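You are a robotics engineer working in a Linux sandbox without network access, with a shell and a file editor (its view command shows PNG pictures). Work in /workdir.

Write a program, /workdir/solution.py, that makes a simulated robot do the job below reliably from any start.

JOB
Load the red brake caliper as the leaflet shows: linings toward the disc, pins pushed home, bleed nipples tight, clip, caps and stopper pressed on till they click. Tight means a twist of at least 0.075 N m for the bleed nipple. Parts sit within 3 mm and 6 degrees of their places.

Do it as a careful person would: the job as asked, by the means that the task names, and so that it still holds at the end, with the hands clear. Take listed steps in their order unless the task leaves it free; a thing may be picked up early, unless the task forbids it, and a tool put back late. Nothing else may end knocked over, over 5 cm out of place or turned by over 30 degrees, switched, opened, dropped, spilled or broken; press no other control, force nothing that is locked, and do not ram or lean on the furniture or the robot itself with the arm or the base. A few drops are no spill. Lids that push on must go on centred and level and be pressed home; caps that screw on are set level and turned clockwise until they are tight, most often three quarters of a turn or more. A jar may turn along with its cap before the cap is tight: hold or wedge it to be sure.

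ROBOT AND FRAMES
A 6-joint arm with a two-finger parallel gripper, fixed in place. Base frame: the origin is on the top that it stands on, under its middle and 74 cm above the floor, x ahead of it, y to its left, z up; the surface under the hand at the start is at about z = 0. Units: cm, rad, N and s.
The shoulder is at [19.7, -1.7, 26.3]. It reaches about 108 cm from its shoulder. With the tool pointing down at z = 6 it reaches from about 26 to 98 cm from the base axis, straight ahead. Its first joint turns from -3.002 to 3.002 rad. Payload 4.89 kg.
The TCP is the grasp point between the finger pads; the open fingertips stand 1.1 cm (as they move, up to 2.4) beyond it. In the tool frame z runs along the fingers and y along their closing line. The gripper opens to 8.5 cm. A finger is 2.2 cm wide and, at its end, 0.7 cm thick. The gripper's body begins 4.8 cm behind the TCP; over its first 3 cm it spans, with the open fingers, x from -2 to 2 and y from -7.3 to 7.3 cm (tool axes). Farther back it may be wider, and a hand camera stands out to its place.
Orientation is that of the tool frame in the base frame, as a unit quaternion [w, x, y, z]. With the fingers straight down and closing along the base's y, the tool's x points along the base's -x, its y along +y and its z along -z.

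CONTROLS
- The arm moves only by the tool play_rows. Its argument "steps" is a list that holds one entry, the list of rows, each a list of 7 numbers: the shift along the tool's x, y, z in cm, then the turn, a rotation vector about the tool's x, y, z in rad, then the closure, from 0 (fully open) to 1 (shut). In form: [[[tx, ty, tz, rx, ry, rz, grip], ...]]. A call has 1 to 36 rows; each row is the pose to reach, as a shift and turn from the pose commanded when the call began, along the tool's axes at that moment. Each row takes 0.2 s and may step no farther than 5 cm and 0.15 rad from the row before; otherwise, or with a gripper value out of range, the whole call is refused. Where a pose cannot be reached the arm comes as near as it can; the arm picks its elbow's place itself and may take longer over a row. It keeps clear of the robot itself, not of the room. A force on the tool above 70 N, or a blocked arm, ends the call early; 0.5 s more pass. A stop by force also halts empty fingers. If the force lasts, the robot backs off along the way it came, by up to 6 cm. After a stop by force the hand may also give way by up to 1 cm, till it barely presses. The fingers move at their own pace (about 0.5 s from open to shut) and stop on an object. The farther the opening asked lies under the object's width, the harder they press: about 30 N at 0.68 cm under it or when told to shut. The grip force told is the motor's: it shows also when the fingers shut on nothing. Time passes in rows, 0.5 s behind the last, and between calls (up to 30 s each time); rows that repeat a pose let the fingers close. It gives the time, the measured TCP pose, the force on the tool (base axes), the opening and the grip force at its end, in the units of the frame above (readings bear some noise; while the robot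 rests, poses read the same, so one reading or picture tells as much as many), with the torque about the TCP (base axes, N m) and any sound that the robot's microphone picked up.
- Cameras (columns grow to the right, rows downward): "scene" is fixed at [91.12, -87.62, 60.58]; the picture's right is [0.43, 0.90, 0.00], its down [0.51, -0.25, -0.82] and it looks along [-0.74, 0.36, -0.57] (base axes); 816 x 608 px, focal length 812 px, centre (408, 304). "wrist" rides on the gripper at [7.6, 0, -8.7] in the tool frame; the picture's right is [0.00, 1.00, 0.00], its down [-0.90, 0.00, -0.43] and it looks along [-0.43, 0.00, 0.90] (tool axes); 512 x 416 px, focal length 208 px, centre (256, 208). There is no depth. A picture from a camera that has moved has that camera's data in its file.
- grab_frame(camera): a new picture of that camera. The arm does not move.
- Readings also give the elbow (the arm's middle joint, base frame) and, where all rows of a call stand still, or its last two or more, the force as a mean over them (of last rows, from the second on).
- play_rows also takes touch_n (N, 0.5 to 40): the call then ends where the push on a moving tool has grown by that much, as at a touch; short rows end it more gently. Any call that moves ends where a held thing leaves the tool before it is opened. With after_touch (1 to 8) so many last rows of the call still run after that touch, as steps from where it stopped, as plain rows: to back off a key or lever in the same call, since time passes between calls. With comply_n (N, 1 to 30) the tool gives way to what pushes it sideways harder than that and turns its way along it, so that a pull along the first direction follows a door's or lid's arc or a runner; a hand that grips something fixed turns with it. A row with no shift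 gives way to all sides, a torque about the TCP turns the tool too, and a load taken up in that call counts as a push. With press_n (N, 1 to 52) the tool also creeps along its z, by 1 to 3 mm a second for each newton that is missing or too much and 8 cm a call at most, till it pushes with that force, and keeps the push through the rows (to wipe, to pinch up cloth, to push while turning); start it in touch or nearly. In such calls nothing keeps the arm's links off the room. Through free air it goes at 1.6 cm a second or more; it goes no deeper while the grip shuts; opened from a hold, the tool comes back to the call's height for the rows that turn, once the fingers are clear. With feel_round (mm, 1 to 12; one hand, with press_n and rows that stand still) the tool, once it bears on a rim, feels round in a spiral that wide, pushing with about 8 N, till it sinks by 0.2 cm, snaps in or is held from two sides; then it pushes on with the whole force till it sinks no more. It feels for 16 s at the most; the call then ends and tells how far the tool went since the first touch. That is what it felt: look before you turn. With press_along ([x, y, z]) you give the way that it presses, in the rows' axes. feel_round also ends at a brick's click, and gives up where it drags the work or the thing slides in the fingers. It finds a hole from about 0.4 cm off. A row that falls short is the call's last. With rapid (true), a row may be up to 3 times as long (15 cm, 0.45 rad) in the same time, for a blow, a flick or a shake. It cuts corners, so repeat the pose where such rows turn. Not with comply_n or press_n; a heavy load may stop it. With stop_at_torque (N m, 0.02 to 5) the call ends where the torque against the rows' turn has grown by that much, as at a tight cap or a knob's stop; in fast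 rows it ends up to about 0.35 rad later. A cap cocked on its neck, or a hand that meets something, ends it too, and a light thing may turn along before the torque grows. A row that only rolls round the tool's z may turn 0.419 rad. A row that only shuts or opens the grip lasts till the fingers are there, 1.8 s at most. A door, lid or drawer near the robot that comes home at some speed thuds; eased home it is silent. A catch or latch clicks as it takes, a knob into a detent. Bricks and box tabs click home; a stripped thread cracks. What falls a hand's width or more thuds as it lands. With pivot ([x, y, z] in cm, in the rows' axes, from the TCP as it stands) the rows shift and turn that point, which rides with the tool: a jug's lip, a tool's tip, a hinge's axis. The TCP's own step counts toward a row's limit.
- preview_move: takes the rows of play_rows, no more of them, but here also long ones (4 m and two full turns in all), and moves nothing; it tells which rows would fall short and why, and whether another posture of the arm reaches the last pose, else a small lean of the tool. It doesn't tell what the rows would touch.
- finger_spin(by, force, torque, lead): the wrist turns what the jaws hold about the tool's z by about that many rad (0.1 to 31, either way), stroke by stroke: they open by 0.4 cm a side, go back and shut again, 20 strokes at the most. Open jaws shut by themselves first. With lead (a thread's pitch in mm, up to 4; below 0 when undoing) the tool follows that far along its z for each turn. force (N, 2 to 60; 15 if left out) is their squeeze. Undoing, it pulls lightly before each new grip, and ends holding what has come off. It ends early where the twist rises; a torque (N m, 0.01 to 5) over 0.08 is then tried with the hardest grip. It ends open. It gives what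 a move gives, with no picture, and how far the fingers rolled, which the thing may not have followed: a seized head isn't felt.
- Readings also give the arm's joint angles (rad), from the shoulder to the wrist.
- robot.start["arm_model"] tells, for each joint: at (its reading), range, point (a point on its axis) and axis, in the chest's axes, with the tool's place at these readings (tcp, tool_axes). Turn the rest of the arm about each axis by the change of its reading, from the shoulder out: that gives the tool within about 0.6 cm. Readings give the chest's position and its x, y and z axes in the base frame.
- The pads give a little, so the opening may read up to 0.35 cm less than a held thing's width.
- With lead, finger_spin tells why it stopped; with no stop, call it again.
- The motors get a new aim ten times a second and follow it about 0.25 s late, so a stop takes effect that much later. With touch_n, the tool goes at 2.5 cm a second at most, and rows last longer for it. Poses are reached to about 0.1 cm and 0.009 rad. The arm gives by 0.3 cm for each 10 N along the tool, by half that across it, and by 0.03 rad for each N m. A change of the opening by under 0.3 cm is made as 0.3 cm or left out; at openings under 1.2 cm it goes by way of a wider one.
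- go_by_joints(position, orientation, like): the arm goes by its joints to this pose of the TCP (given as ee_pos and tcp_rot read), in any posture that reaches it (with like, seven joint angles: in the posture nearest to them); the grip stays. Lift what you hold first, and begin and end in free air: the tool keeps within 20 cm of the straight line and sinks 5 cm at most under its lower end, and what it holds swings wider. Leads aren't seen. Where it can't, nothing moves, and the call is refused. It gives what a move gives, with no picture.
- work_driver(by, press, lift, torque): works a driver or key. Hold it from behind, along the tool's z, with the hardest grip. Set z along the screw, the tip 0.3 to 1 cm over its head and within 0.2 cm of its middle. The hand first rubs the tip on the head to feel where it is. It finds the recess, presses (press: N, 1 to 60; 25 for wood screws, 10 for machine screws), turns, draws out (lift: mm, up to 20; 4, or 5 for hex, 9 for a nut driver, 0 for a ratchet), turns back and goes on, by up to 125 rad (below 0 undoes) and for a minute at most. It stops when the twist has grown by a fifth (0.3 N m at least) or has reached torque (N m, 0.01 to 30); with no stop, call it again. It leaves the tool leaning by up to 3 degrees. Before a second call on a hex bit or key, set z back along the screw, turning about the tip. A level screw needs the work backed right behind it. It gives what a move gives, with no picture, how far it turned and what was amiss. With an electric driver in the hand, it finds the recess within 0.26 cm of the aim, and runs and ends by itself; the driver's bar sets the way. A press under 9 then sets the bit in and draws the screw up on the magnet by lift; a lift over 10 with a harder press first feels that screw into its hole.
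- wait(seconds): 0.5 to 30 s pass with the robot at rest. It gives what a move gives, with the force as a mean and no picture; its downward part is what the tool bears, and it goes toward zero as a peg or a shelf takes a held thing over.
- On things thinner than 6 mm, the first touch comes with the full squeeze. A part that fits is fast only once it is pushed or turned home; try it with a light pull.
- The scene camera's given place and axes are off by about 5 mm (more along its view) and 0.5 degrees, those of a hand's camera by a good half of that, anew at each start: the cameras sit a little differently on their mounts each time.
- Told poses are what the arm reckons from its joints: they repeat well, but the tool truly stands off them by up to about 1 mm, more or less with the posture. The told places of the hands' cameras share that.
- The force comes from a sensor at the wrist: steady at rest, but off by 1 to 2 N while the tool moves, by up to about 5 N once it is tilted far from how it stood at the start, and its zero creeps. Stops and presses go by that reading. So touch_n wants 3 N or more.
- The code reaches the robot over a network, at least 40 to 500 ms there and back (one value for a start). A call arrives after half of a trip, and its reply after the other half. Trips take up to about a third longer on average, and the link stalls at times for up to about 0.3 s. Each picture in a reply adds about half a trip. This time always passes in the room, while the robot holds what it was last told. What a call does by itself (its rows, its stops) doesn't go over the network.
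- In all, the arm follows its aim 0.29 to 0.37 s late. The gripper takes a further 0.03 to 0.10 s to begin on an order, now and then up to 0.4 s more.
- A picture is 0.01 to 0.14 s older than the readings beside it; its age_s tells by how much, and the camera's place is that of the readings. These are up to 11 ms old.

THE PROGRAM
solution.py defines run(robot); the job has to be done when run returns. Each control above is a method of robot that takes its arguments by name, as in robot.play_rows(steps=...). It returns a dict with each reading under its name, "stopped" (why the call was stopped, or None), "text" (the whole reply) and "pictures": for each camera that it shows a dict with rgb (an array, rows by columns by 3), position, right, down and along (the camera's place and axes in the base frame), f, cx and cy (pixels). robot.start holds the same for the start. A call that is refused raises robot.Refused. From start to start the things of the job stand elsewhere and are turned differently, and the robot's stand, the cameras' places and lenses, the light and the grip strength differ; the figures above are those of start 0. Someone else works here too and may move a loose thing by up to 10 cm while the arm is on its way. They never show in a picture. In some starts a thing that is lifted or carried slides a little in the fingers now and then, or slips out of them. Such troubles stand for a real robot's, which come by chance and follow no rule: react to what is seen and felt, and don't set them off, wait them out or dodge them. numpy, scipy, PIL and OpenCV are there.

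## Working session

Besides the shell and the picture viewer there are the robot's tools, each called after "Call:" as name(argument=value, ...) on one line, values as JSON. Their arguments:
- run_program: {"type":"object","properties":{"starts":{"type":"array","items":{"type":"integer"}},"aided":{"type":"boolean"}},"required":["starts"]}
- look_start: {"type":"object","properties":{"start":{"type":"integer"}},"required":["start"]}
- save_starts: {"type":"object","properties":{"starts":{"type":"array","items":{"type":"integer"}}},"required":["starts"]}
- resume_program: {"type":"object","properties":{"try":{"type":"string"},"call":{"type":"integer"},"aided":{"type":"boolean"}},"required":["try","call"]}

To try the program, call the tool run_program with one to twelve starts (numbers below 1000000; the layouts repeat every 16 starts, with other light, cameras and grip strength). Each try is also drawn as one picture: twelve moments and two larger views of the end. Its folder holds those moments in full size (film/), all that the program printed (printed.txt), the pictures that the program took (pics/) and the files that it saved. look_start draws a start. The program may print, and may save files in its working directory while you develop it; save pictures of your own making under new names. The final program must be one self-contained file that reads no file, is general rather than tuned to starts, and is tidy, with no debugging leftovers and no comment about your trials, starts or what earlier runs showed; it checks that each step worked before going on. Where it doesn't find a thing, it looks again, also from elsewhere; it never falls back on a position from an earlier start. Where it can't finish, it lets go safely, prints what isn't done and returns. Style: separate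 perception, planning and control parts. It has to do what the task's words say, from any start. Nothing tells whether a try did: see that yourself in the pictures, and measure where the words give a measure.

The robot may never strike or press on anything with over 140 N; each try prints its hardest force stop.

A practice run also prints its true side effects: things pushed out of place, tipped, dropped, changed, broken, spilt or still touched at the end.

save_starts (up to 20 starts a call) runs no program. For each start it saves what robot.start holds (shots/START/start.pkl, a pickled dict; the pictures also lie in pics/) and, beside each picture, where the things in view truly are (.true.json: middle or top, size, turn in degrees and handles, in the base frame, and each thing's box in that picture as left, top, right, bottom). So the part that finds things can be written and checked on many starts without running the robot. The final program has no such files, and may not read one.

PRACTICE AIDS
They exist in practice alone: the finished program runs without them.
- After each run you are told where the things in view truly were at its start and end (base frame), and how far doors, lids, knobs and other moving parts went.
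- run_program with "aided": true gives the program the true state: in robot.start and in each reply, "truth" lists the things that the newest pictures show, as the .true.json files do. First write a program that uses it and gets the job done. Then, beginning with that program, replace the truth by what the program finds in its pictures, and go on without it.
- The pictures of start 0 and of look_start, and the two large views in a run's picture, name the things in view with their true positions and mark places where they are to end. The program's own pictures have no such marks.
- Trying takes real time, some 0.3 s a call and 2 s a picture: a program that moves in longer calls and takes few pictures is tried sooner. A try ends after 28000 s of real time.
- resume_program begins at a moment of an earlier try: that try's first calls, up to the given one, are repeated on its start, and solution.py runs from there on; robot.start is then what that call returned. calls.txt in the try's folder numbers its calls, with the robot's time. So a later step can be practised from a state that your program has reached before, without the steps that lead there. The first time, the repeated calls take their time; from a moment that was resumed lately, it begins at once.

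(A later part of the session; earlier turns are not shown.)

```bash
cd /workdir; cat src/42_grips.py src/50_hand.py src/52_scout.py
```

```text
@dataclass
class Grasp:
    """How to take a part."""
    tool: np.ndarray
    held: np.ndarray            # the part's pose in the tool frame
    width: float
    opening: float


@dataclass
class Place:
    """Where to let go of a part."""
    pose: np.ndarray
    toll: float                 # the cost of what is left to do from there
    gap: float | None = None    # None where the part is only laid down for a better grip


class GripPlanner:
    """Chooses how to take a part so that it can be put in, by way of the table if need be."""
    NARROWNESS = np.array([np.inf, 6, 3, 1.2, 0.3, 0, 0])

    def __init__(self, planner, terrain, kind, seat):
        self.planner, self.terrain, self.kind, self.seat = planner, terrain, kind, seat
        self.way = rotate(terrain.bench, kind.way)
        self.places = [Place(shift(-gap * self.way) @ seat, 3 * (gap - kind.releases[0]), gap)
                       for gap in kind.releases]

    def crowding(self, terrain, tools, opening):
        """A cost for how close the hand comes to anything."""
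        close, wide = hand_points(round(opening, 2))
        fingers = terrain.grade(transform(tools, close), 0.07)
        cost, free = self.NARROWNESS[fingers], fingers > 0
        body = terrain.grade(transform(tools[free], wide), 0.35)
        cost[free] += self.NARROWNESS[np.maximum(body - 1, np.minimum(body, 1))]
        return cost

    def strain(self, tools, level=1):
        """A cost for slanted poses, and for those at the end of the arm's reach."""
        cost = 0.6 * (tilt(tools) / (45 * DEG)) ** 2 + level * (tools[..., 2, 1] / 0.26) ** 2
        spare, _, links = self.planner.arm.posture(tools)
        spare = np.minimum(spare, self.planner.arm.posture(shift(0, 0, 7) @ tools)[0])
        clear = self.terrain.above(links, self.terrain.arm_layer).min(-1) > 0
        cost += np.clip(2 - spare, 0, 2) + self.planner.distaste(tools)
        return np.where(clear & (spare > 0), cost, np.inf)

    def costs(self, grips, widths, pose, around=None):
        """Per grip and symmetry: the cost of holding the part at a pose, and the best opening.

        To take the part, the open fingers have to keep clear of the terrain `around` it.
        """
        terrain, level, plays = self.terrain, *((1, (0.7, 1.4)) if around else (4, (0.5,)))
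        tools = pose @ self.kind.symmetries @ grips[:, None]
        costs, openings = np.full(tools.shape[:2], np.inf), np.zeros(tools.shape[:2])
        fair = (tilt(tools) < 66 * DEG) & (np.abs(tools[..., 2, 1]) < 0.6 / level)
        for width in np.unique(widths):
            tips = list(itertools.product((-1.1, 1.1), (-width / 2, width / 2), [fingertip(width)]))
            chosen = fair & (widths == width)[:, None]
            chosen[chosen] = terrain.grade(transform(tools[chosen], np.array(tips)), 0.07) > 0
            costs[chosen] = self.strain(tools[chosen], level)
            chosen &= costs < np.inf
            choices = np.clip(width + np.array(plays), 1.3, OPEN)
            opened = np.array([self.crowding(around or terrain, tools[chosen], choice)
                               for choice in choices])
            costs[chosen] += np.maximum(self.crowding(terrain, tools[chosen], width), opened.min(0))
            openings[chosen] = choices[opened.argmin(0)]
        return costs, openings

    def free_spot(self):
        """A bare place on the table in front of the caliper."""
        spots = transform(self.terrain.bench, np.mgrid[-14:18, -20:-11, :1].reshape(3, -1).T)
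        room = self.terrain.above(spots, -self.terrain.room(0))
        return spots[np.argmax(np.minimum(room, 7) - 0.03 * length(spots - origin(self.seat)))]

    def add_stages(self, ahead):
        """Adds places on the table. Tells for each grip what then lies ahead of it at the least."""
        (grips, widths, flaws), kind, spot = self.kind.grips, self.kind, self.free_spot()
        stages = [shift(spot - Z * rotate(rest, kind.shape.corners)[:, 2].min())
                  @ turn(Z, heading) @ rest for rest in kind.rests
                  for heading in circle(1 if kind.turns > 2 and rest[2, 2] > 0.9 else 8)]
        falls = np.array([0, 0.5])
        holds = np.array([[self.costs(grips, widths, shift(0, 0, fall) @ stage)[0].min(1)
                           for fall in falls] for stage in stages])
        for _ in range(3):
            tolls = 4 + (holds[:, 0] + flaws + ahead).min(1)[:, None] + 3 * falls
            ahead = np.minimum(ahead, (holds + tolls[..., None]).min((0, 1)))
        self.places += [Place(shift(0, 0, fall) @ stage, toll)
                        for stage, row in zip(stages, tolls) for fall, toll in zip(falls, row)]
        return ahead

    def grasp(self, pose, around):
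        """The best way to take the part from a pose, or None."""
        grips, widths, flaws = self.kind.grips
        if self.kind.turns > 2:
            pose = pose @ turn(Z, np.arctan2(pose[2, 1], pose[2, 0]))
        costs, openings = self.costs(grips, widths, pose, around)
        first = costs.min(1) + flaws
        if first.min() == np.inf:
            return None
        ahead = np.min([self.costs(grips, widths, place.pose)[0].min(1) + place.toll
                        for place in self.places], 0)
        if (first + ahead).min() > first.min() + (ahead + flaws).min() + 4:
            ahead = self.add_stages(ahead)
        best = np.argmin(first + ahead)
        if first[best] + ahead[best] == np.inf:
            return None
        turned = costs[best].argmin()
        return Grasp(pose @ self.kind.symmetries[turned] @ grips[best], inverse(grips[best]),
                     widths[best], openings[best, turned])

    def place(self, grasp):
        """The best place for a part as it now sits in the hand, or None."""
        costs = np.array([self.costs(inverse(grasp.held)[None], np.array([grasp.width]),
                                     place.pose)[0][0] + place.toll for place in self.places])
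        best, turned = np.unravel_index(costs.argmin(), costs.shape)
        if costs.min() == np.inf:
            return None
        return replace(self.places[best],
                       pose=self.places[best].pose @ self.kind.symmetries[turned])

    def _aside(self):
        """How far the part keeps from the disc on the first stretch of its way in."""
        across = self.terrain.bench[:3, 1]
        return across * self.kind.lead_in[1] * np.sign(origin(self.seat - self.terrain.bench) @ across)

    def approach(self, place):
        """The part's pose just before it can meet anything on its way to a place."""
        if place.gap is None:
            return shift(0, 0, 0.8) @ place.pose
        return shift((place.gap - self.kind.entry - 0.5) * self.way + self._aside()) @ place.pose

    def way_in(self, place):
        """The poses through which the part goes from there into its seat."""
        gap, aside = self.kind.lead_in
        return [shift((place.gap - gap) * self.way + self._aside()) @ place.pose] * (aside > 0) + [
            place.pose]

    def offsets(self):
        """Sideways shifts to try where the part meets a rim, the smallest first."""
        across = np.array([self.terrain.bench[:3, 0], np.cross(self.terrain.bench[:3, 0], self.way)])
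        return np.concatenate([radius * rotate(turn(Z, circle(count)), X)[:, :2] @ across
                               for radius, count in ((0, 1), (0.11, 6), (0.22, 10), (0.34, 14))])

    def easiest(self, tools, opening):
        """The least crowded and least strained of some tool poses."""
        costs = (self.strain(tools) + np.minimum(self.crowding(self.terrain, tools, opening), 50)
                 + 0.15 * self.planner.arm.posture(tools)[1] ** 2)
        if costs.min() == np.inf:
            raise Trouble(f"cannot reach the {self.kind.name}")
        return tools[costs.argmin()]

    def over(self, point, opening):
        """A pose from straight above, with the fingertips at a point."""
        tools = self.terrain.bench[:3, :3] @ upright((0, 0, 0), circle(24))[:, :3, :3]
        return self.easiest(rigid(tools, point) @ shift(0, 0, -fingertip(opening)), opening)

    def poke(self):
        """The pose in which the shut fingers touch the part when it is home."""
        crown = origin(self.seat @ shift(0, 0, self.kind.crown))
        if self.way[2] < -0.5:
            return self.over(crown, 0)
        heading = np.arctan2(self.way[1], self.way[0])
        return self.easiest(upright(crown - 1.1 * self.way + (fingertip(0) - 0.7) * Z,
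                                    heading + circle(2)), 0)


# ======================================================================================
# Control
# ======================================================================================

def tool_pose(reply):
    return rigid(Rotation.from_quat(np.roll(reply["tcp_rot"], -1)).as_matrix(), reply["ee_pos"])


class Hand:
    """Sends motions to the robot and keeps its latest readings."""

    def __init__(self, robot):
        self.robot, self.clicks = robot, 0
        self._read(robot.start)
        self.aim, self.asked, self.unloaded = self.pose, min(self.opening, OPEN), self.force

    def _read(self, reply):
        self.pose, self.opening = tool_pose(reply), reply["opening"]
        self.force, self.stopped = np.array(reply["ft_force"]), reply["stopped"]
        self.joints = np.array(reply["joint angles"])
        self.clicks += any(word in str(reply.get("heard")) for word in ("snap", "click"))
        self.short = any(key.startswith("out of reach") for key in reply)

    def _call(self, control, **arguments):
        try:
            reply = getattr(self.robot, control)(**arguments)
        except self.robot.Refused as refusal:
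            raise Trouble(f"the robot refused a move: {refusal}") from None
        self._read(reply)
        if self.stopped and "left the tool" in self.stopped:
            self.aim = self.pose
            raise Slipped("it slipped out of the fingers")
        return reply

    def picture(self, camera):
        return self.robot.grab_frame(camera=camera)["pictures"][camera]

    def play(self, path, **options):
        """Follows a path. Tells whether it got to the end of it."""
        path, closure = np.array(path), float(np.clip(1 - self.asked / OPEN, 0, 1))
        while len(path):
            rows = untwist(inverse(self.aim) @ path[:36])
            count = np.argmax(np.r_[length(rows[:, 3:]) > 2.6, True])
            self._call("play_rows", steps=[[row + [closure] for row in rows[:count].tolist()]],
                       **options)
            if self.stopped or self.short:
                self.aim = self.pose
                return False
            self.aim, path = path[count - 1], path[count:]
        return True

    def glide(self, goal, stride=1.0, **options):
        """Moves along a straight line. Tells whether it got there."""
        step = untwist(inverse(self.aim) @ goal)
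        count = int(max(length(step[:3]) / stride, length(step[3:]) / 0.1)) + 1
        return self.play(self.aim @ twist(np.linspace(0, step, count + 1)[1:]), **options)

    def set_opening(self, opening):
        self.asked = opening
        self.play([self.aim])

    def settle(self, goal):
        """Takes up a pose in free air as exactly as the arm can."""
        for _ in range(3):
            self.aim = self.pose
            if not self.glide(goal):
                raise Trouble("the arm did not get to its place")
            error = untwist(inverse(self.pose) @ goal)
            if length(error[:3]) + 3 * length(error[3:]) < 0.05:
                break
        self.unloaded = self.force

    def resistance(self, way):
        return dot(self.unloaded - self.force, way)

    def advance(self, goal, limit=4, stride=0.15):
        """Moves straight on till something resists with that force. Tells whether nothing did."""
        way = unit(origin(goal) - origin(self.aim))
        for _ in range(8):
            if self.glide(goal, stride, touch_n=limit) and self.resistance(way) < limit:
                return True
            if self.short:
                raise Trouble("the arm did not get to its place")
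            ahead = dot(origin(goal) - origin(self.aim), way)
            self.glide(shift(min(0.1 + 0.04 * limit, ahead) * way) @ self.aim, 0.15)
            if self.resistance(way) > 0.8 * limit:
                break
        self.ease_off(way)
        return False

    def press(self, way, force):
        """Pushes on till it clicks or the force is reached. Tells how far it then had got."""
        clicks = self.clicks
        for _ in range(force // 3 + 8):
            if self.clicks > clicks or self.resistance(way) > force:
                break
            self.glide(shift(0.18 * way) @ self.aim, 0.1)
        deepest = self.pose
        self.ease_off(way)
        return deepest

    def ease_off(self, way):
        """Takes back as much of the aim as the arm has not been able to follow."""
        lag = max(dot(origin(self.aim) - origin(self.pose), way), 0)
        self.glide(shift(-lag * way) @ self.aim, 0.3)

    def spin(self, angle, torque):
        """Screws in what lies between the jaws. Tells whether the torque came, and after how far."""
        reply = self._call("finger_spin", by=angle, force=15, torque=torque, lead=1.0)
        self.aim, self.asked = self.pose, self.opening
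        return "rose to the torque" in str(self.stopped), abs(reply.get("fingers rolled", 0))


class Scout:
    """Moves the hand through free air and keeps the world up to date with its camera."""
    # Heading and pitch in degrees, and distance, of the views that calibrate the camera.
    ROUND_THE_CALIPER = ((-140, 0, 20), (-90, -18, 21), (-90, 25, 19), (0, -15, 22), (0, 45, 22),
                         (90, 45, 21), (120, 10, 20))
    SURE, LIKELY = 0.3, 0.18

    def __init__(self, hand, planner):
        self.hand, self.planner, self.world = hand, planner, None

    def travel(self, goal, terrain, load=None):
        """Goes to a pose through free air."""
        hand = self.hand
        for _ in range(3):
            hand.aim = hand.pose
            routes = self.planner.routes(terrain, hand.pose, goal, round(hand.opening, 1), load)
            path = next(routes, None)
            if path is None:
                break
            if hand.play(path):
                return
            if hand.stopped:
                raise Trouble(f"the arm was stopped on its way: {hand.stopped}")
            hand.glide(shift(0, 0, 4) @ hand.pose, 2)
        self.planner.shunned.append(goal)
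        raise Trouble("the arm did not get to its place")

    def view(self):
        hand = Body(gripper(round(min(self.hand.opening, OPEN), 1)), self.hand.pose)
        return View(self.hand.picture("wrist"), [hand], self.world.mount, self.world.table)

    def tour(self, tools, terrain):
        """Pictures from those of the poses that can be reached."""
        views = []
        if self.hand.asked < OPEN:
            self.hand.set_opening(OPEN)
        for tool in tools:
            try:
                self.travel(tool, terrain)
            except Trouble:
                if self.hand.stopped:
                    raise
            else:
                views.append(self.view())
        if not views:
            raise Trouble("found no place to look from")
        return views

    def look_at(self, spots, heights, count, whole=True):
        """Pictures of some spots, each taken as lying on top of whatever stands there."""
        terrain = self.world.terrain()
        spots = spots - (terrain.above(spots, terrain.height)[:, None] - 0.5) * Z
        return self.tour(self.planner.viewpoints(terrain, self.hand.pose, spots, heights, count,
                                                 whole), terrain)

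    def close_ups(self, part, count=3):
        skin = transform(part.pose, part.shape.skin[:, :3])
        return self.look_at(skin[np.linspace(0, len(skin) - 1, 9).astype(int)],
                            (12.5, 15, 18, 22), count)

    def sweep(self, heights, count):
        """Pictures of the whole bench."""
        spots = np.mgrid[-27:35:3, -21:19:3, :1].reshape(3, -1).T
        return self.look_at(transform(self.world.bench.pose, spots), heights, count, False)

    def find_bench(self):
        """Finds the caliper from afar, then from above, then from close by."""
        pose, rating = spot_bench(View(self.hand.picture("scene")))
        if rating < 0.3:
            raise Trouble("cannot find the caliper")
        world = self.world = World(pose)
        above = self.planner.aimed(pose @ shift(0, 0, 4), -90, 25, 38)
        top, = self.tour([shift(0, 0, max(32 - above[2, 3], 0)) @ above], world.terrain())
        pose, rating = spot_bench(top)
        world.place_bench(pose)
        terrain = world.terrain()
        tools = np.array([self.planner.aimed(pose @ shift(0, 0, 4), *outlook)
                          for outlook in self.ROUND_THE_CALIPER])
        views = self.tour(tools[self.planner.allows(terrain, tools)], terrain) + [top]
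        if world.learn_bench(views) < 0.35:
            raise Trouble("cannot make out the caliper")
        return views

    def survey(self):
        """Learns where the bench, the leaflet and the loose parts are."""
        views, world = self.find_bench(), self.world
        views += self.sweep((22, 28), 8)
        world.leaflet = Body(LEAFLET, spot_leaflet(views, world.bench))
        for part in sorted(world.parts, key=lambda part: part.shape is CAP):
            if part.pose is None:
                part.pose = next((pose for pose, _ in world.candidates(part, views, 5)), None)

    def confirm(self, part, seat):
        """Fits a part anew to close-ups of its last known place. Tells the rating."""
        views = self.close_ups(part)
        fits = [self.world.fit_lying(part, views)]
        if length(origin(part.pose) - origin(seat)) < part.kind.entry + part.shape.radius:
            fits.append(self.world.fit_seated(part, views, seat))
        pose, rating = max(fits, key=lambda fit: fit[1] or 0)
        if rating:
            part.pose = pose
        return rating or 0

    def guesses(self, part):
        """Poses that a part may have: its last one, those round about, then those anywhere."""
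        if part.pose is not None:
            around = origin(part.pose) + np.mgrid[-12:13:3, -12:13:3, :1].reshape(3, -1).T
            yield part.pose
            views = self.look_at(around[np.abs(transform(inverse(self.world.bench.pose), around)
                                               - (0, -5, 0))[:, 1] < 24], (20, 26), 4, False)
            yield from (pose for pose, _ in self.world.candidates(part, views, 6)[:2])
        for heights, count in (((22, 28), 8), ((16, 19), 14)):
            views = self.sweep(heights, count)
            yield from (pose for pose, _ in self.world.candidates(part, views, 10)[:3])

    def locate(self, part, seat):
        """Finds a part's exact pose, wherever it has got to."""
        best, likeliest = self.LIKELY, None
        for part.pose in self.guesses(part):
            rating = self.confirm(part, seat)
            if rating > self.SURE:
                return
            if rating > best:
                best, likeliest = rating, part.pose
        part.pose = likeliest
        if likeliest is None:
            raise Trouble("cannot find it")
```

```bash
cd /workdir; cat src/54_job.py dev/rec.py dev/trace.py dev/dv.py dev/vf.py
```

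```text
class Fitting:
    """The work of getting one part into its seat."""
    TRIES, TORQUE = 10, 0.18

    def __init__(self, scout, part, seat):
        self.scout, self.hand, self.world = scout, scout.hand, scout.world
        self.part, self.kind, self.seat = part, part.kind, seat
        self.way = rotate(self.world.bench.pose, self.kind.way)
        self.grasp, self.fast = None, False

    def planner(self):
        return GripPlanner(self.scout.planner, self.world.terrain(self.part), self.kind, self.seat)

    def gap(self):
        """How far the part stands before its seat; infinite if it is not on its way in."""
        offset = origin(self.seat) - origin(self.part.pose)
        gap = dot(offset, self.way)
        turns = inverse(self.seat) @ self.part.pose @ self.kind.symmetries
        if (length(offset - gap * self.way) > 0.35 or not -0.35 < gap < self.kind.entry - 0.15
                or length(untwist(turns)[:, 3:]).min() > 16 * DEG):
            return np.inf
        return gap

    def carry_out(self):
        """Looks at the part and takes the next step with it, till it is home."""
        for _ in range(self.TRIES):
            try:
                self.scout.locate(self.part, self.seat)
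                if self.gap() == np.inf:
                    self.transfer()
                elif self.fast and self.gap() < 0.22:
                    self.part.home = True
                    return
                else:
                    self.drive_home()
            except Trouble as trouble:
                print(f"{self.kind.name}: {trouble}")
                self.let_go()
                if self.part.pose is None:
                    break
        raise Trouble(f"could not fit the {self.kind.name}")

    def transfer(self):
        """Takes the part to its seat, or to the table if it needs another grip."""
        planner, self.fast = self.planner(), False
        grasp = planner.grasp(self.part.pose, self.world.terrain())
        if grasp is None:
            raise Trouble("found no way to take it")
        self.take(grasp)
        for _ in range(4):
            place = planner.place(grasp)
            if place is None:
                raise Trouble("found no place for it")
            before = planner.approach(place)
            self.scout.travel(shift(0, 0, 1.5) @ before @ inverse(grasp.held), planner.terrain,
                              Body(self.kind.shape, grasp.held))
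            if self.check_hold() < 0.25:
                break
        self.hand.settle(before @ inverse(grasp.held))
        if place.gap is None:
            self.hand.advance(place.pose @ inverse(grasp.held))
        else:
            self.insert(planner, place)
        self.let_go()

    def take(self, grasp):
        hand, terrain = self.hand, self.world.terrain()
        lacking = 1 - self.scout.planner.headroom(terrain, grasp.tool[None], grasp.opening)[0]
        hand.set_opening(grasp.opening)
        self.scout.travel(shift(0, 0, max(lacking, 2)) @ grasp.tool, terrain)
        pose, rating = self.world.fit_in_place(self.part, [self.scout.view()], self.part.pose[None])
        if rating is not None and (rating < 0 or length(origin(pose - self.part.pose)) > 0.4):
            raise Trouble("it has been moved")
        self.lower(grasp.tool)
        hand.set_opening(0)
        self.grasp = grasp
        if not max(grasp.width - 0.55, 0.08) < hand.opening < grasp.width + 0.35:
            self.scout.planner.shunned.append(grasp.tool)
            raise Trouble("the fingers missed it")
        grasp.held = shift(dot(origin(grasp.tool - hand.pose), hand.pose[:3, :3].T) * (1, 0, 1)
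                           ) @ grasp.held
        if not hand.advance(shift(0, 0, 2.5) @ hand.aim, 12, 0.4):
            raise Trouble("it is stuck")
        self.check_hold()

    def lower(self, tool):
        """Lowers the empty hand to a pose beside the part."""
        hand = self.hand
        hand.unloaded = hand.force
        if hand.advance(shift(0, 0, 1.5) @ tool, 5, 0.4):
            hand.settle(shift(0, 0, 1.5) @ tool)
            if hand.advance(tool) or hand.pose[2, 3] < tool[2, 3] + 0.12:
                return
        self.scout.planner.shunned.append(tool)
        raise Trouble("the fingers met something")

    def check_hold(self):
        """Measures how the part sits in the fingers. Tells how far it has moved there."""
        hand, grasp, part = self.hand, self.grasp, self.part
        part.pose = before = hand.pose @ grasp.held
        if hand.opening < max(grasp.width - 0.55, 0.08):
            raise Slipped("it is no longer in the fingers")
        pose, rating = self.world.fit_held(part, self.scout.view(), hand.pose, grasp.width)
        if self.kind.turns > 2:
            roll = inverse(pose) @ before
            pose = pose @ turn(Z, np.arctan2(roll[1, 0], roll[0, 0]))
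        part.pose, grasp.held = pose, inverse(hand.pose) @ pose
        return length(transform(pose, part.shape.corners)
                      - transform(before, part.shape.corners)).max()

    def insert(self, planner, place):
        """Feels the part into its seat, as far as the fingers can take it."""
        hand, kind, clicks = self.hand, self.kind, self.hand.clicks
        to_tool, aside = inverse(self.grasp.held), np.zeros(3)
        for goal in planner.way_in(place):
            for aside in aside + planner.offsets():
                back = dot(origin(goal @ to_tool) - origin(hand.aim), self.way)
                hand.glide(shift(aside - back * self.way) @ goal @ to_tool, 0.15)
                free = hand.advance(shift(aside) @ goal @ to_tool, kind.nudge)
                self.part.pose = hand.pose @ self.grasp.held
                if free or dot(origin(self.seat - self.part.pose), self.way) < kind.caught:
                    break
                hand.glide(shift(-0.25 * self.way) @ hand.aim)
            else:
                raise Trouble("it does not go in")
        if kind.clicks and place.gap == 0 and tilt(hand.pose) < 20 * DEG:
            hand.press(self.way, kind.push)
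        self.fast = hand.clicks > clicks or kind.shape in (PAD, SHIM)

    def let_go(self):
        """Opens the fingers, if they hold the part, and lifts the hand clear."""
        hand, grasp = self.hand, self.grasp
        if grasp is not None:
            self.part.pose, self.grasp = hand.pose @ grasp.held, None
            hand.set_opening(float(np.clip(grasp.width + 0.5, 1.3, OPEN)))
        terrain = self.world.terrain()
        lacking = 2 - self.scout.planner.headroom(terrain, hand.pose[None], OPEN)[0]
        if lacking > 0:
            hand.glide(shift(0, 0, lacking) @ hand.aim)

    def drive_home(self):
        planner = self.planner()
        if self.kind.shape is NIPPLE:
            self.screw(planner.over(origin(self.seat) - 0.1 * Z, 2.6))
        else:
            self.poke(planner.poke())
        self.let_go()

    def poke(self, tool):
        """Pushes the part home with the shut fingers."""
        hand, clicks = self.hand, self.hand.clicks
        before = shift(-(self.gap() + 0.6) * self.way) @ tool
        hand.set_opening(0)
        self.scout.travel(shift(0, 0, 2) @ before, self.world.terrain())
        hand.settle(before)
        hand.advance(shift(0.4 * self.way) @ tool)
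        gap = dot(origin(tool - hand.press(self.way, self.kind.push)), self.way)
        hand.glide(shift(-0.5 * self.way) @ hand.aim)
        self.fast = hand.clicks > clicks or abs(gap) < 0.2

    def screw(self, tool):
        """Turns the nipple till it is tight, and till it stays so at a second try."""
        hand = self.hand
        hand.set_opening(2.6)
        self.scout.travel(shift(0, 0, 3.5) @ tool, self.world.terrain())
        self.lower(tool)
        for _ in range(8):
            tight, rolled = hand.spin(2 * np.pi, self.TORQUE)
            self.fast = tight and rolled < 0.5
            if self.fast:
                return
            hand.glide(rigid(hand.aim[:3, :3], origin(tool)))
        raise Trouble("it does not come tight")


def run(robot):
    scout = Scout(Hand(robot), Planner(robot.start))
    try:
        scout.survey()
        for kind in KINDS:
            for part, seat in zip(scout.world.of(kind), kind.seats):
                Fitting(scout, part, scout.world.bench.pose @ seat).carry_out()
    except Trouble as trouble:
        print(f"Stopped: {trouble}")
    scout.hand.glide(shift(0, 0, 6) @ scout.hand.aim)

# ---------------- dev only ----------------
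import pickle as _pk, builtins as _b, time as _t
np.set_printoptions(precision=2,suppress=True,linewidth=190)
def log(*a):
    with open('log.txt','a') as f: _b.print(*a,file=f)
class Rec:
    def __init__(s,r):
        s.r=r; s.start=r.start; s.Refused=r.Refused; s.f=open('rec.pkl','wb'); _pk.dump(('start',{},r.start),s.f); s.n=0; s.tag=''; s.last=r.start; s.truth=r.start.get('truth')
    def __getattr__(s,name):
        def call(**kw):
            s.n+=1
            try: o=getattr(s.r,name)(**kw)
            except s.Refused as e:
                _pk.dump((name,dict(kw,tag=s.tag),str(e)),s.f); s.f.flush(); raise
            _pk.dump((name,dict(kw,tag=s.tag),dict(o)),s.f); s.f.flush()
            if 'clock' in o: s.last=o
            if o.get('truth') is not None: s.truth=o['truth']
            return o
        return call

_NAMES={'pad':'caliper pad','shim':'pad shim','pin':'pad pin','clip':'spring clip','bleed nipple':'bleed nipple','cap':'dust cap','stopper':'port stopper'}
_R=None; _W=None; _fits=None; _TB=None
def print(*a):
    log('!!',_R.n,*a)
def _b3(p): return origin(inverse(_W.bench.pose)@p)
def _truth(part,pose):
    c=[t for t in _R.truth or [] if t['name']==_NAMES[part.kind.name]]
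    if not c or _TB is None or pose is None: return ''
    d=[origin(inverse(_TB)@shift(t['centre']))-_b3(pose) for t in c]; i=np.argmin(length(np.array(d)))
    return f'truth-est {d[i]} t{c[i].get("tilt",0)}'
def _wrap(cls,name,after):
    f=getattr(cls,name)
    def g(self,*a,**k):
        try: o=f(self,*a,**k)
        except Trouble as e:
            if cls is not Hand: log(' ',_R.n,name,'raised',e)
            raise
        after(self,o,*a,**k); return o
    setattr(cls,name,g)
def _state(w): return dict(bench=w.bench.pose,leaf=w.leaflet.pose,mount=w.mount,table=w.table,parts=[p.pose for p in w.parts])
def _fit(name):
    def after(w,o,part,views,*a):
        ids=[v.id for v in (views if isinstance(views,list) else [views])]
        _pk.dump((name,_R.n,_state(w),w.parts.index(part),ids,a,o),_fits); _fits.flush()
        if name=='candidates': log(' ',_R.n,name,part.kind.name,*['%s %.2f'%(_b3(p).round(1),r) for p,r in o[:4]]); return
        if o[0] is None: log(' ',_R.n,name,None); return
        d=untwist(inverse(part.pose)@o[0]) if part.pose is not None else np.zeros(6)
        log(' ',_R.n,name,part.kind.name,_b3(o[0]),'z',(inverse(w.bench.pose)@o[0])[:3,2],'r=%s'%(o[1] and round(float(o[1]),2)),'moved %.2f %.0fdeg'%(length(d[:3]),length(d[3:] if part.kind.turns<3 else d[3:5])/DEG),_truth(part,o[0]))
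    _wrap(World,name,after)
for _n in('candidates','fit_lying','fit_in_place','fit_held'): _fit(_n)
def _viewed(s,v): v.id=_R.n
_wrap(Scout,'view',_viewed)
def _learned(w,o,views):
    global _W,_TB
    _W=w; log('bench',origin(w.bench.pose),'agree %.2f'%o,len(views),'mount',untwist(w.mount))
    pins=[t for t in _R.start.get('truth') or [] if t['name']=='pad pin']
    if pins:
        B=turn(Z,pins[0]['yaw']*DEG); O=np.mean(np.unique([t['centre'] for t in pins],axis=0),0)-B[:3,:3]@[16.81,6.4,0]; O[2]=0; _TB=shift(O)@B
_wrap(World,'learn_bench',_learned)
def _hs(h): return '%s F%s w%.2f'%(_b3(h.pose) if _W else '',(h.force-h.unloaded).round(1),h.opening)
_wrap(Hand,'advance',lambda h,o,goal,*a:o or log('   ',_R.n,'blocked %.2f before'%length(origin(goal-h.pose)),_hs(h)))
_wrap(Hand,'press',lambda h,o,*a:log('   ',_R.n,'press',_b3(o),'clicks',h.clicks))
_wrap(Hand,'spin',lambda h,o,*a:log('   ',_R.n,'spin',o,_hs(h),h.stopped))
_wrap(Hand,'play',lambda h,o,*a,**k:(h.short and log('   ',_R.n,'SHORT',_hs(h),[v[:150] for k,v in _R.last.items() if k.startswith('out of')]),_R.last.get('heard') and log('   ',_R.n,'heard',_R.last['heard'])))
_wrap(GripPlanner,'grasp',lambda p,g,*a:log(' ',_R.n,'grasp',g and '%s tilt %.0f w%.1f o%.1f'%(_b3(g.tool),tilt(g.tool)/DEG,g.width,g.opening),'stages' if len(p.places)>6 else ''))
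_wrap(GripPlanner,'place',lambda p,o,g:log(' ',_R.n,'place',o and '%s gap %s tilt %.0f'%(_b3(o.pose),o.gap,tilt(o.pose@inverse(g.held))/DEG),'w%.2f'%_R.last['opening']))
_wrap(Fitting,'carry_out',lambda f,o:log('HOME',f.kind.name,_R.n,'t=%.0f'%_R.last['clock'],'gap %.2f'%f.gap()))
_wrap(Fitting,'poke',lambda f,o,t:log(' ',_R.n,'poke',_b3(t),f.fast))
_wrap(Scout,'survey',lambda s,o:log('surveyed',_R.n,'t=%.0f'%_R.last['clock'],'leaflet',untwist(inverse(_W.bench.pose)@_W.leaflet.pose)[[0,1,5]]))
_run=run
def run(robot):
    global _R,_fits
    _R=Rec(robot); _fits=open('fits.pkl','wb')
    try: _run(_R)
    except Exception:
        import traceback; log('CRASH',traceback.format_exc())
    log('END',_R.n,'t=%.0f'%_R.last['clock'],'cpu %.0f'%_t.process_time())
"""dev helpers: load the source parts into one namespace"""
import glob,os,pickle,sys,time
import numpy as np,cv2
np.set_printoptions(precision=3,suppress=True,linewidth=170)
for _f in sorted(glob.glob('/workdir/src/*.py')): exec(compile(open(_f).read(),_f,'exec'))
if os.path.exists('/workdir/tmp/v.png'): os.remove('/workdir/tmp/v.png')
def show(ims,cols,name='/workdir/tmp/v.png'):
    h=max(i.shape[0] for i in ims);w=max(i.shape[1] for i in ims)
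    ims=[cv2.copyMakeBorder(i,0,h-i.shape[0],0,w-i.shape[1],0) for i in ims]
    while len(ims)%cols: ims.append(ims[0]*0)
    cv2.imwrite(name,np.vstack([np.hstack(ims[i:i+cols]) for i in range(0,len(ims),cols)]))
def bgr(rgb,gamma=.7): return (255*(np.asarray(rgb)[...,::-1]/255.).clip(0,1)**gamma).astype('u1').copy()
def label(im,t): cv2.putText(im,str(t),(3,14),0,.5,(0,255,255),1); return im
def records(run):
    f=open(f'/workdir/runs/{run}/rec.pkl','rb'); out=[]
    while True:
        try: out.append(pickle.load(f))
        except (EOFError,pickle.UnpicklingError): return out
DATA=[f'011_start{k}' for k in (32,33,34,35,36,37,38,39,40,42,43)]+[f'013_start{k}' for k in range(44,49)]
def true_bench(T):
    pins=[t for t in T if t['name']=='pad pin']; yaw=pins[0]['yaw']*DEG
    B=turn(Z,yaw); O=np.mean(np.unique([t['centre'] for t in pins],axis=0),0)-B[:3,:3]@[16.81,6.4,0]; O[2]=0; return shift(O)@B
def load(run,mount=np.eye(4)):
    R=records(run); st=R[0][2]; V=[]; last=st
    for n,k,o in R[1:]:
        if isinstance(o,str): continue
        if 'ee_pos' in o: last=o
        if n=='grab_frame' and 'wrist' in o['pictures']:
            v=View(o['pictures']['wrist'],[Body(gripper(round(min(last['opening'],8.5),1)),tool_pose(last))],mount); v.tag=k['tag']; v.truth=o.get('truth'); v.tool=tool_pose(last); V.append(v)
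    return st,V
def wire(im,view,body,col=(0,255,0),s=1,off=(0,0)):
    e=body.shape.edges; eye=transform(inverse(body.pose),origin(view.camera)[None])[0]
    a,b=(dot(e[:,k:k+3],eye-e[:,:3])>0 for k in(6,9)); e=e[(a!=b)|(a&(e[:,13]>0))]; e=e[~self_hidden(body.shape,eye,e[:,:3])]
    p,d=view.project(transform(body.pose,e[:,:3]))
    for q in ((p[d>1]+.5-off)*s-.5): cv2.circle(im,tuple(np.round(q*8).astype(int)),5,col,-1,cv2.LINE_AA,3)
    return im
def crop(view,c,half,size=200,bodies=(),gamma=.7,img=None):
    p,d=view.project(np.array(c)); h=int(half*view.focal/max(d,3))+1; x,y=np.round(p).astype(int)-h; s=size/(2*h)
    im=cv2.warpAffine(bgr(view.rgb,gamma) if img is None else img,np.array([[s,0,(.5-x)*s-.5],[0,s,(.5-y)*s-.5]]),(size,size),flags=cv2.INTER_CUBIC)
    for b in bodies: wire(im,view,b,s=s,off=(x,y))
    return im
SH={'dust cap':CAP,'bleed nipple':NIPPLE,'spring clip':CLIP,'port stopper':STOPPER,'caliper pad':PAD,'pad shim':SHIM,'pad pin':PIN}
def setup(run):
    m,P=pickle.load(open('/workdir/tmp/cal.pkl','rb'))[run]; st,V=load(run,m); B=P
    fixed=[Body(BENCH,P)]+[Body(PAD,B@shift(-18.5,v,4.05)) for v in(-4.1,.7)]+[Body(SHIM,B@shift(-18.5,v,4.6)) for v in(5.7,9.9)]+[Body(PIN,B@shift(u,6.4,2.3)@turn(X,np.pi/2)) for u in(15,18.6)]
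    tb=table_colour([copy.copy(v).expect(fixed) for v in V if v.tag in('top','cal')],B)
    for v in V: v.table=tb
    return st,V,B,fixed
def fits(run):
    f=open(f'/workdir/runs/{run}/fits.pkl','rb'); out=[]
    while True:
        try: out.append(pickle.load(f))
        except (EOFError,pickle.UnpicklingError): return out
class Try:
    def __init__(s,run): s.run=run; s.R=records(run); s.F=fits(run)
    def view(s,i,w):
        last=next(o for n,k,o in s.R[i::-1] if not isinstance(o,str) and 'ee_pos' in o); o=s.R[i][2]
        v=View(o['pictures']['wrist'],[Body(gripper(round(min(last['opening'],8.5),1)),tool_pose(last))],w.mount,w.table); v.truth=o.get('truth'); v.tool=tool_pose(last); return v
    def case(s,n,name=None):
        return s.open(next(f for f in s.F if f[1]>=n and name in(None,f[0])))
    def open(s,f):
        name,n,st,ip,ids,a,o=f; w=World(st['bench']); w.leaflet=Body(LEAFLET,st['leaf']); w.mount,w.table=st['mount'],st['table']
        for p,q in zip(w.parts,st['parts']): p.pose=q
        return w,w.parts[ip],[s.view(i,w) for i in ids],a,o
def evim(win,shape): return (127+127*np.max(evidence(win,[s.material for s in shape.solids]),0)).astype('u1')[...,None].repeat(3,2)
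"""vf.py run:call[:name] ... -> crops of fits with overlay and evidence"""
from dv import *
ims=[]; T={}
for a in sys.argv[1:]:
    run,n,*name=a.split(':'); run=run if 'start' in run else sorted(glob.glob(f'/workdir/runs/*_start{run}'))[-1].split('/')[-1]
    if run not in T: T={run:Try(run)}
    w,p,V,args,o=T[run].case(int(n),*(name or ["fit_lying"])); pose=o[0] if o[0] is not None else p.pose; r=p.shape.radius*1.2+.6
    for v in V[:3]:
        v.expect(w.bodies(p))
        ims+=[label(crop(v,origin(pose),r,250),a[-14:]),crop(v,origin(pose),r,250,[Body(p.shape,pose)],img=evim(v,p.shape)//2+bgr(v.rgb)//2*0)]
show(ims,6)
```

```bash
cd /workdir; ls runs | tail -8; cat runs/017_start3/log.txt | head -80; cat dev/t_big.py dev/t_find.py
```

```text
016_start32
016_start33
016_start37
016_start38
017_start2
017_start3
017_start5
017_start7
bench [25.75 56.96  0.02] agree 0.62 8 mount [ 0.18 -0.36 -0.19  0.    0.   -0.01]
  33 candidates clip [24.9 12.   1.4] 0.47 [-7.6 -3.1  3.2] 0.10
  33 candidates bleed nipple [  6.5 -14.4   0.7] 0.43 [ 3.1 11.5  0.7] 0.36 [30.6 -3.6  1.1] 0.20
  33 candidates bleed nipple [ 3.1 11.5  0.7] 0.36 [30.6 -3.6  1.1] 0.20
  33 candidates stopper [30.6 -3.2  0.9] 0.55
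  33 candidates cap [-2.5 13.9  0.7] 0.61 [ 6.2 15.5  0.7] 0.52
  33 candidates cap [ 6.2 15.5  0.7] 0.52
surveyed 33 t=43 leaflet [-5.51 20.2  -0.04]
  39 fit_lying pad [-18.52  -4.14   4.18] z [ 0.   -0.04  1.  ] r=0.71 moved 0.14 2deg truth-est [ 0.03  0.04 -0.18] t2
  39 grasp [-18.51  -4.25   7.38] tilt 2 w1.5 o2.9 
  42 fit_in_place pad [-18.52  -4.1    4.19] z [ 0.01 -0.04  1.  ] r=0.71 moved 0.03 0deg truth-est [ 0.03  0.   -0.19] t2
  50 fit_held pad [-18.5   -4.15   6.68] z [-0.01 -0.04  1.  ] r=0.7 moved 0.02 0deg truth-est [ 0.01 -0.05 -0.18] t2
  50 place [ 0.   -1.38  5.65] gap 0.4 tilt 0 w1.47
  53 fit_held pad [-0.02 -1.44 11.43] z [-0.   -0.01  1.  ] r=0.63 moved 0.03 0deg truth-est [ 0.03 -0.06 -0.13] t0
  68 fit_lying pad [-0.02 -1.38  5.3 ] z [0.   0.04 1.  ] r=0.61 moved 0.30 2deg truth-est [ 0.03 -0.02 -0.1 ] t2
  68 fit_in_place pad [-0.02 -1.32  5.3 ] z [-0.    0.02  1.  ] r=0.57 moved 0.31 1deg truth-est [ 0.03 -0.08 -0.1 ] t2
HOME pad 68 t=108 gap 0.05
  74 fit_lying pad [-18.51   0.66   4.09] z [-0.01 -0.02  1.  ] r=0.63 moved 0.06 1deg truth-est [ 0.02  0.04 -0.09] t2
  74 grasp [-18.54   0.58   7.48] tilt 1 w1.5 o2.9 
  78 fit_in_place pad [-18.46   0.65   4.14] z [ 0.   -0.03  1.  ] r=0.71 moved 0.07 1deg truth-est [-0.03  0.05 -0.14] t2
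  86 fit_held pad [-18.47   0.64   6.58] z [-0.02 -0.02  1.  ] r=0.64 moved 0.06 1deg truth-est [-0.02 -0.04 -0.08] t2
  86 place [0.   1.38 6.35] gap 1.1 tilt 1 w1.47
  88 fit_held pad [ 0.03  1.56 11.63] z [-0. -0.  1.] r=0.58 moved 0.02 1deg truth-est [-0.02 -0.06 -0.13] t1
  104 fit_lying pad [-0.06  1.44  5.36] z [-0.01 -0.05  1.  ] r=0.62 moved 1.04 3deg truth-est [-0.03 -0.04 -0.16] t2
  104 fit_in_place pad [-0.08  1.35  5.34] z [-0.01 -0.01  1.  ] r=0.63 moved 1.06 1deg truth-est [-0.01  0.05 -0.14] t2
HOME pad 104 t=158 gap 0.09
  110 fit_lying shim [-18.52   5.7    4.68] z [0. 0. 1.] r=0.08 moved 0.09 0deg truth-est [ 0.03 -0.   -0.08] t0
  119 candidates shim
  135 candidates shim
  163 candidates shim [-18.2   5.7   4.9] 0.68
  169 fit_lying shim [-18.94   5.72   4.66] z [-0.99 -0.   -0.15] r=0.35 moved 0.74 168deg truth-est [ 0.45 -0.02 -0.06] t0
  169 grasp None stages
!! 169 shim: found no way to take it
  175 fit_lying shim [-18.92   5.76   4.91] z [ 0.08 -0.01  1.  ] r=0.2 moved 0.25 103deg truth-est [ 0.43 -0.06 -0.31] t0
  183 candidates shim [6.8 0.2 6.1] 0.42 [24.4 14.3  5.4] 0.41
  189 fit_lying shim [ 6.68 -1.33  7.18] z [-0.    1.   -0.05] r=0.09 moved 1.86 177deg truth-est [-25.17   7.03  -2.58] t0
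  189 fit_in_place shim [ 0.05 -2.25  5.79] z [-0.01  0.    1.  ] r=0.23 moved 7.17 105deg truth-est [-18.54   7.95  -1.19] t0
  195 fit_lying shim [24.46 14.49  4.02] z [-0.65  0.75 -0.15] r=-0.22 moved 1.37 170deg truth-est [-42.95  -4.59   0.58] t0
  211 candidates shim
  239 candidates shim [-18.4   5.7   4.9] 0.48 [-22.7  21.    7.1] 0.42
  245 fit_lying shim [-16.37   7.06   5.23] z [-0.69  0.73  0.02] r=-0.18 moved 2.51 179deg truth-est [-2.12 -1.36 -0.63] t0
  252 fit_lying shim [-23.96  25.57  16.73] z [ 0.37  0.84 -0.39] r=0.0 moved 10.71 152deg truth-est [  5.47 -15.67 -12.13] t0
    267 press [ 0.   -2.3   9.79] clicks 0
  268 poke [ 0.   -2.27 12.02] False
  276 fit_lying shim [-2.21 -6.89  4.52] z [0.01 0.23 0.97] r=0.11 moved 5.31 180deg truth-est [-16.28  12.59   0.08] t0
  276 fit_in_place shim [ 0.03 -2.16  5.67] z [-0.   -0.02  1.  ] r=-0.09 moved 0.15 1deg truth-est [-18.52   7.86  -1.07] t0
  284 candidates shim [22.8 18.9  3.8] 0.51 [-18.    6.2   5. ] 0.27
  290 fit_lying shim [25.5  19.17  3.97] z [-0.79 -0.61  0.01] r=0.03 moved 2.73 127deg truth-est [-43.99  -9.27   0.63] t0
  296 fit_lying shim [-18.5    5.69   5.25] z [-0.99 -0.01 -0.16] r=0.06 moved 0.76 154deg truth-est [ 0.01  0.01 -0.65] t0
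  312 candidates shim [25.6 16.5  2.8] 0.13
  318 fit_lying shim [25.3  13.95  4.42] z [ 0.03  1.   -0.05] r=-0.06 moved 3.04 133deg truth-est [-43.79  -4.05   0.18] t0
  346 candidates shim [-3.3  1.1 11.7] 0.54
  352 fit_lying shim [-7.09  0.23  4.64] z [ 0.07  1.   -0.  ] r=-0.08 moved 8.11 168deg truth-est [-11.4    5.47  -0.04] t0
  352 fit_in_place shim [-0.02 -2.23  5.71] z [-0.    0.02  1.  ] r=-0.02 moved 7.62 143deg truth-est [-18.47   7.93  -1.11] t0
!! 352 shim: cannot find it
  352 carry_out raised could not fit the shim
!! 352 Stopped: could not fit the shim
END 353 t=478 cpu 52
from dv import *
for run in DATA:
    st,V,B,fixed=setup(run); w=World(B); w.leaflet=Body(LEAFLET,B@shift(0,22,0)); o=[]; t0=time.time()
    for n,k in(('caliper pad',KINDS[0]),('pad shim',KINDS[1]),('pad pin',KINDS[2])):
        vs=[v for v in V if v.tag.startswith(n)]
        if not vs: continue
        c=np.array(eval(vs[0].tag.split('|')[1])); p=min(w.of(k),key=lambda p:length(origin(p.pose)-c))
        pose,r=w.fit_lying(p,vs); p2,r2=w.fit_in_place(p,vs,p.pose[None])
        e=lambda q:(origin(inverse(B)@q)-origin(inverse(B)@p.pose)).round(2)
        o.append('%s %s %.2f|%.2f'%(k.name,e(pose),r,r2))
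    print(run[-2:],*o,'%.1f'%(time.time()-t0))
for run,n in(('017_start7',39),('017_start7',120),('017_start7',191),('017_start3',120),('017_start5',107)):
    w,p,V,a,o=Try(run).case(n,'fit_lying'); pose,r=w.fit_lying(p,V); print(run,n,origin(inverse(w.bench.pose)@pose),r,w.fit_in_place(p,V,p.pose[None])[1])
from dv import *
LF=pickle.load(open('/workdir/tmp/leaf.pkl','rb')); ims=[]
for run in DATA:
    st,V,B,fixed=setup(run); T=B@inverse(true_bench(st['truth'])); t0=time.time()
    vs=[v for v in V if v.tag in('cal','survey')]; bodies=fixed+[Body(LEAFLET,LF[run])]
    tr={(t['name'],tuple(t['centre'])) for v in vs for t in v.truth or []}; o=[]
    for n,k in(('spring clip',1),('port stopper',1),('bleed nipple',2),('dust cap',2)):
        sh=SH[n]; ter=Terrain(B,bodies); R=[]
        for s in sightings(sh,vs,bodies,ter,k+3):
            p,q=examine(sh,vs,bodies,ter,s,.25*sh.radius)
            if p is not None: R.append((q,p))
        R.sort(key=lambda r:-r[0]); C=[transform(T,np.array([c]))[0] for m,c in tr if m==n]
        good=[min([length(origin(p)-c) for c in C]+[9])<.5 for q,p in R]
        o.append(n[-4:]+' '+' '.join('%.2f%s'%(q,'*'*int(g)) for (q,p),g in zip(R,good)))
        for (q,p),g in zip(R,good):
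            if q>.3 and not g and len(ims)<60:
                W=best_views(vs,origin(p),5,bodies,1)
                if W: ims.append(label(crop(W[0],origin(p),5,160,[Body(sh,p)]),run[-2:]+' %.0f,%.0f,%.0f '%tuple(origin(inverse(B)@p))+'%.2f'%q))
        bodies=bodies+[Body(sh,p) for q,p in R[:k]]
    print(run[-2:],' | '.join(o),'%.1fs'%(time.time()-t0))
if ims: show(ims,10)
```

```bash
cd /workdir/dev; python3 vf.py 017_start3:110 017_start5:107 017_start7:191 017_start2:110 2>&1 | tail -3
```

```text
(no output)
```

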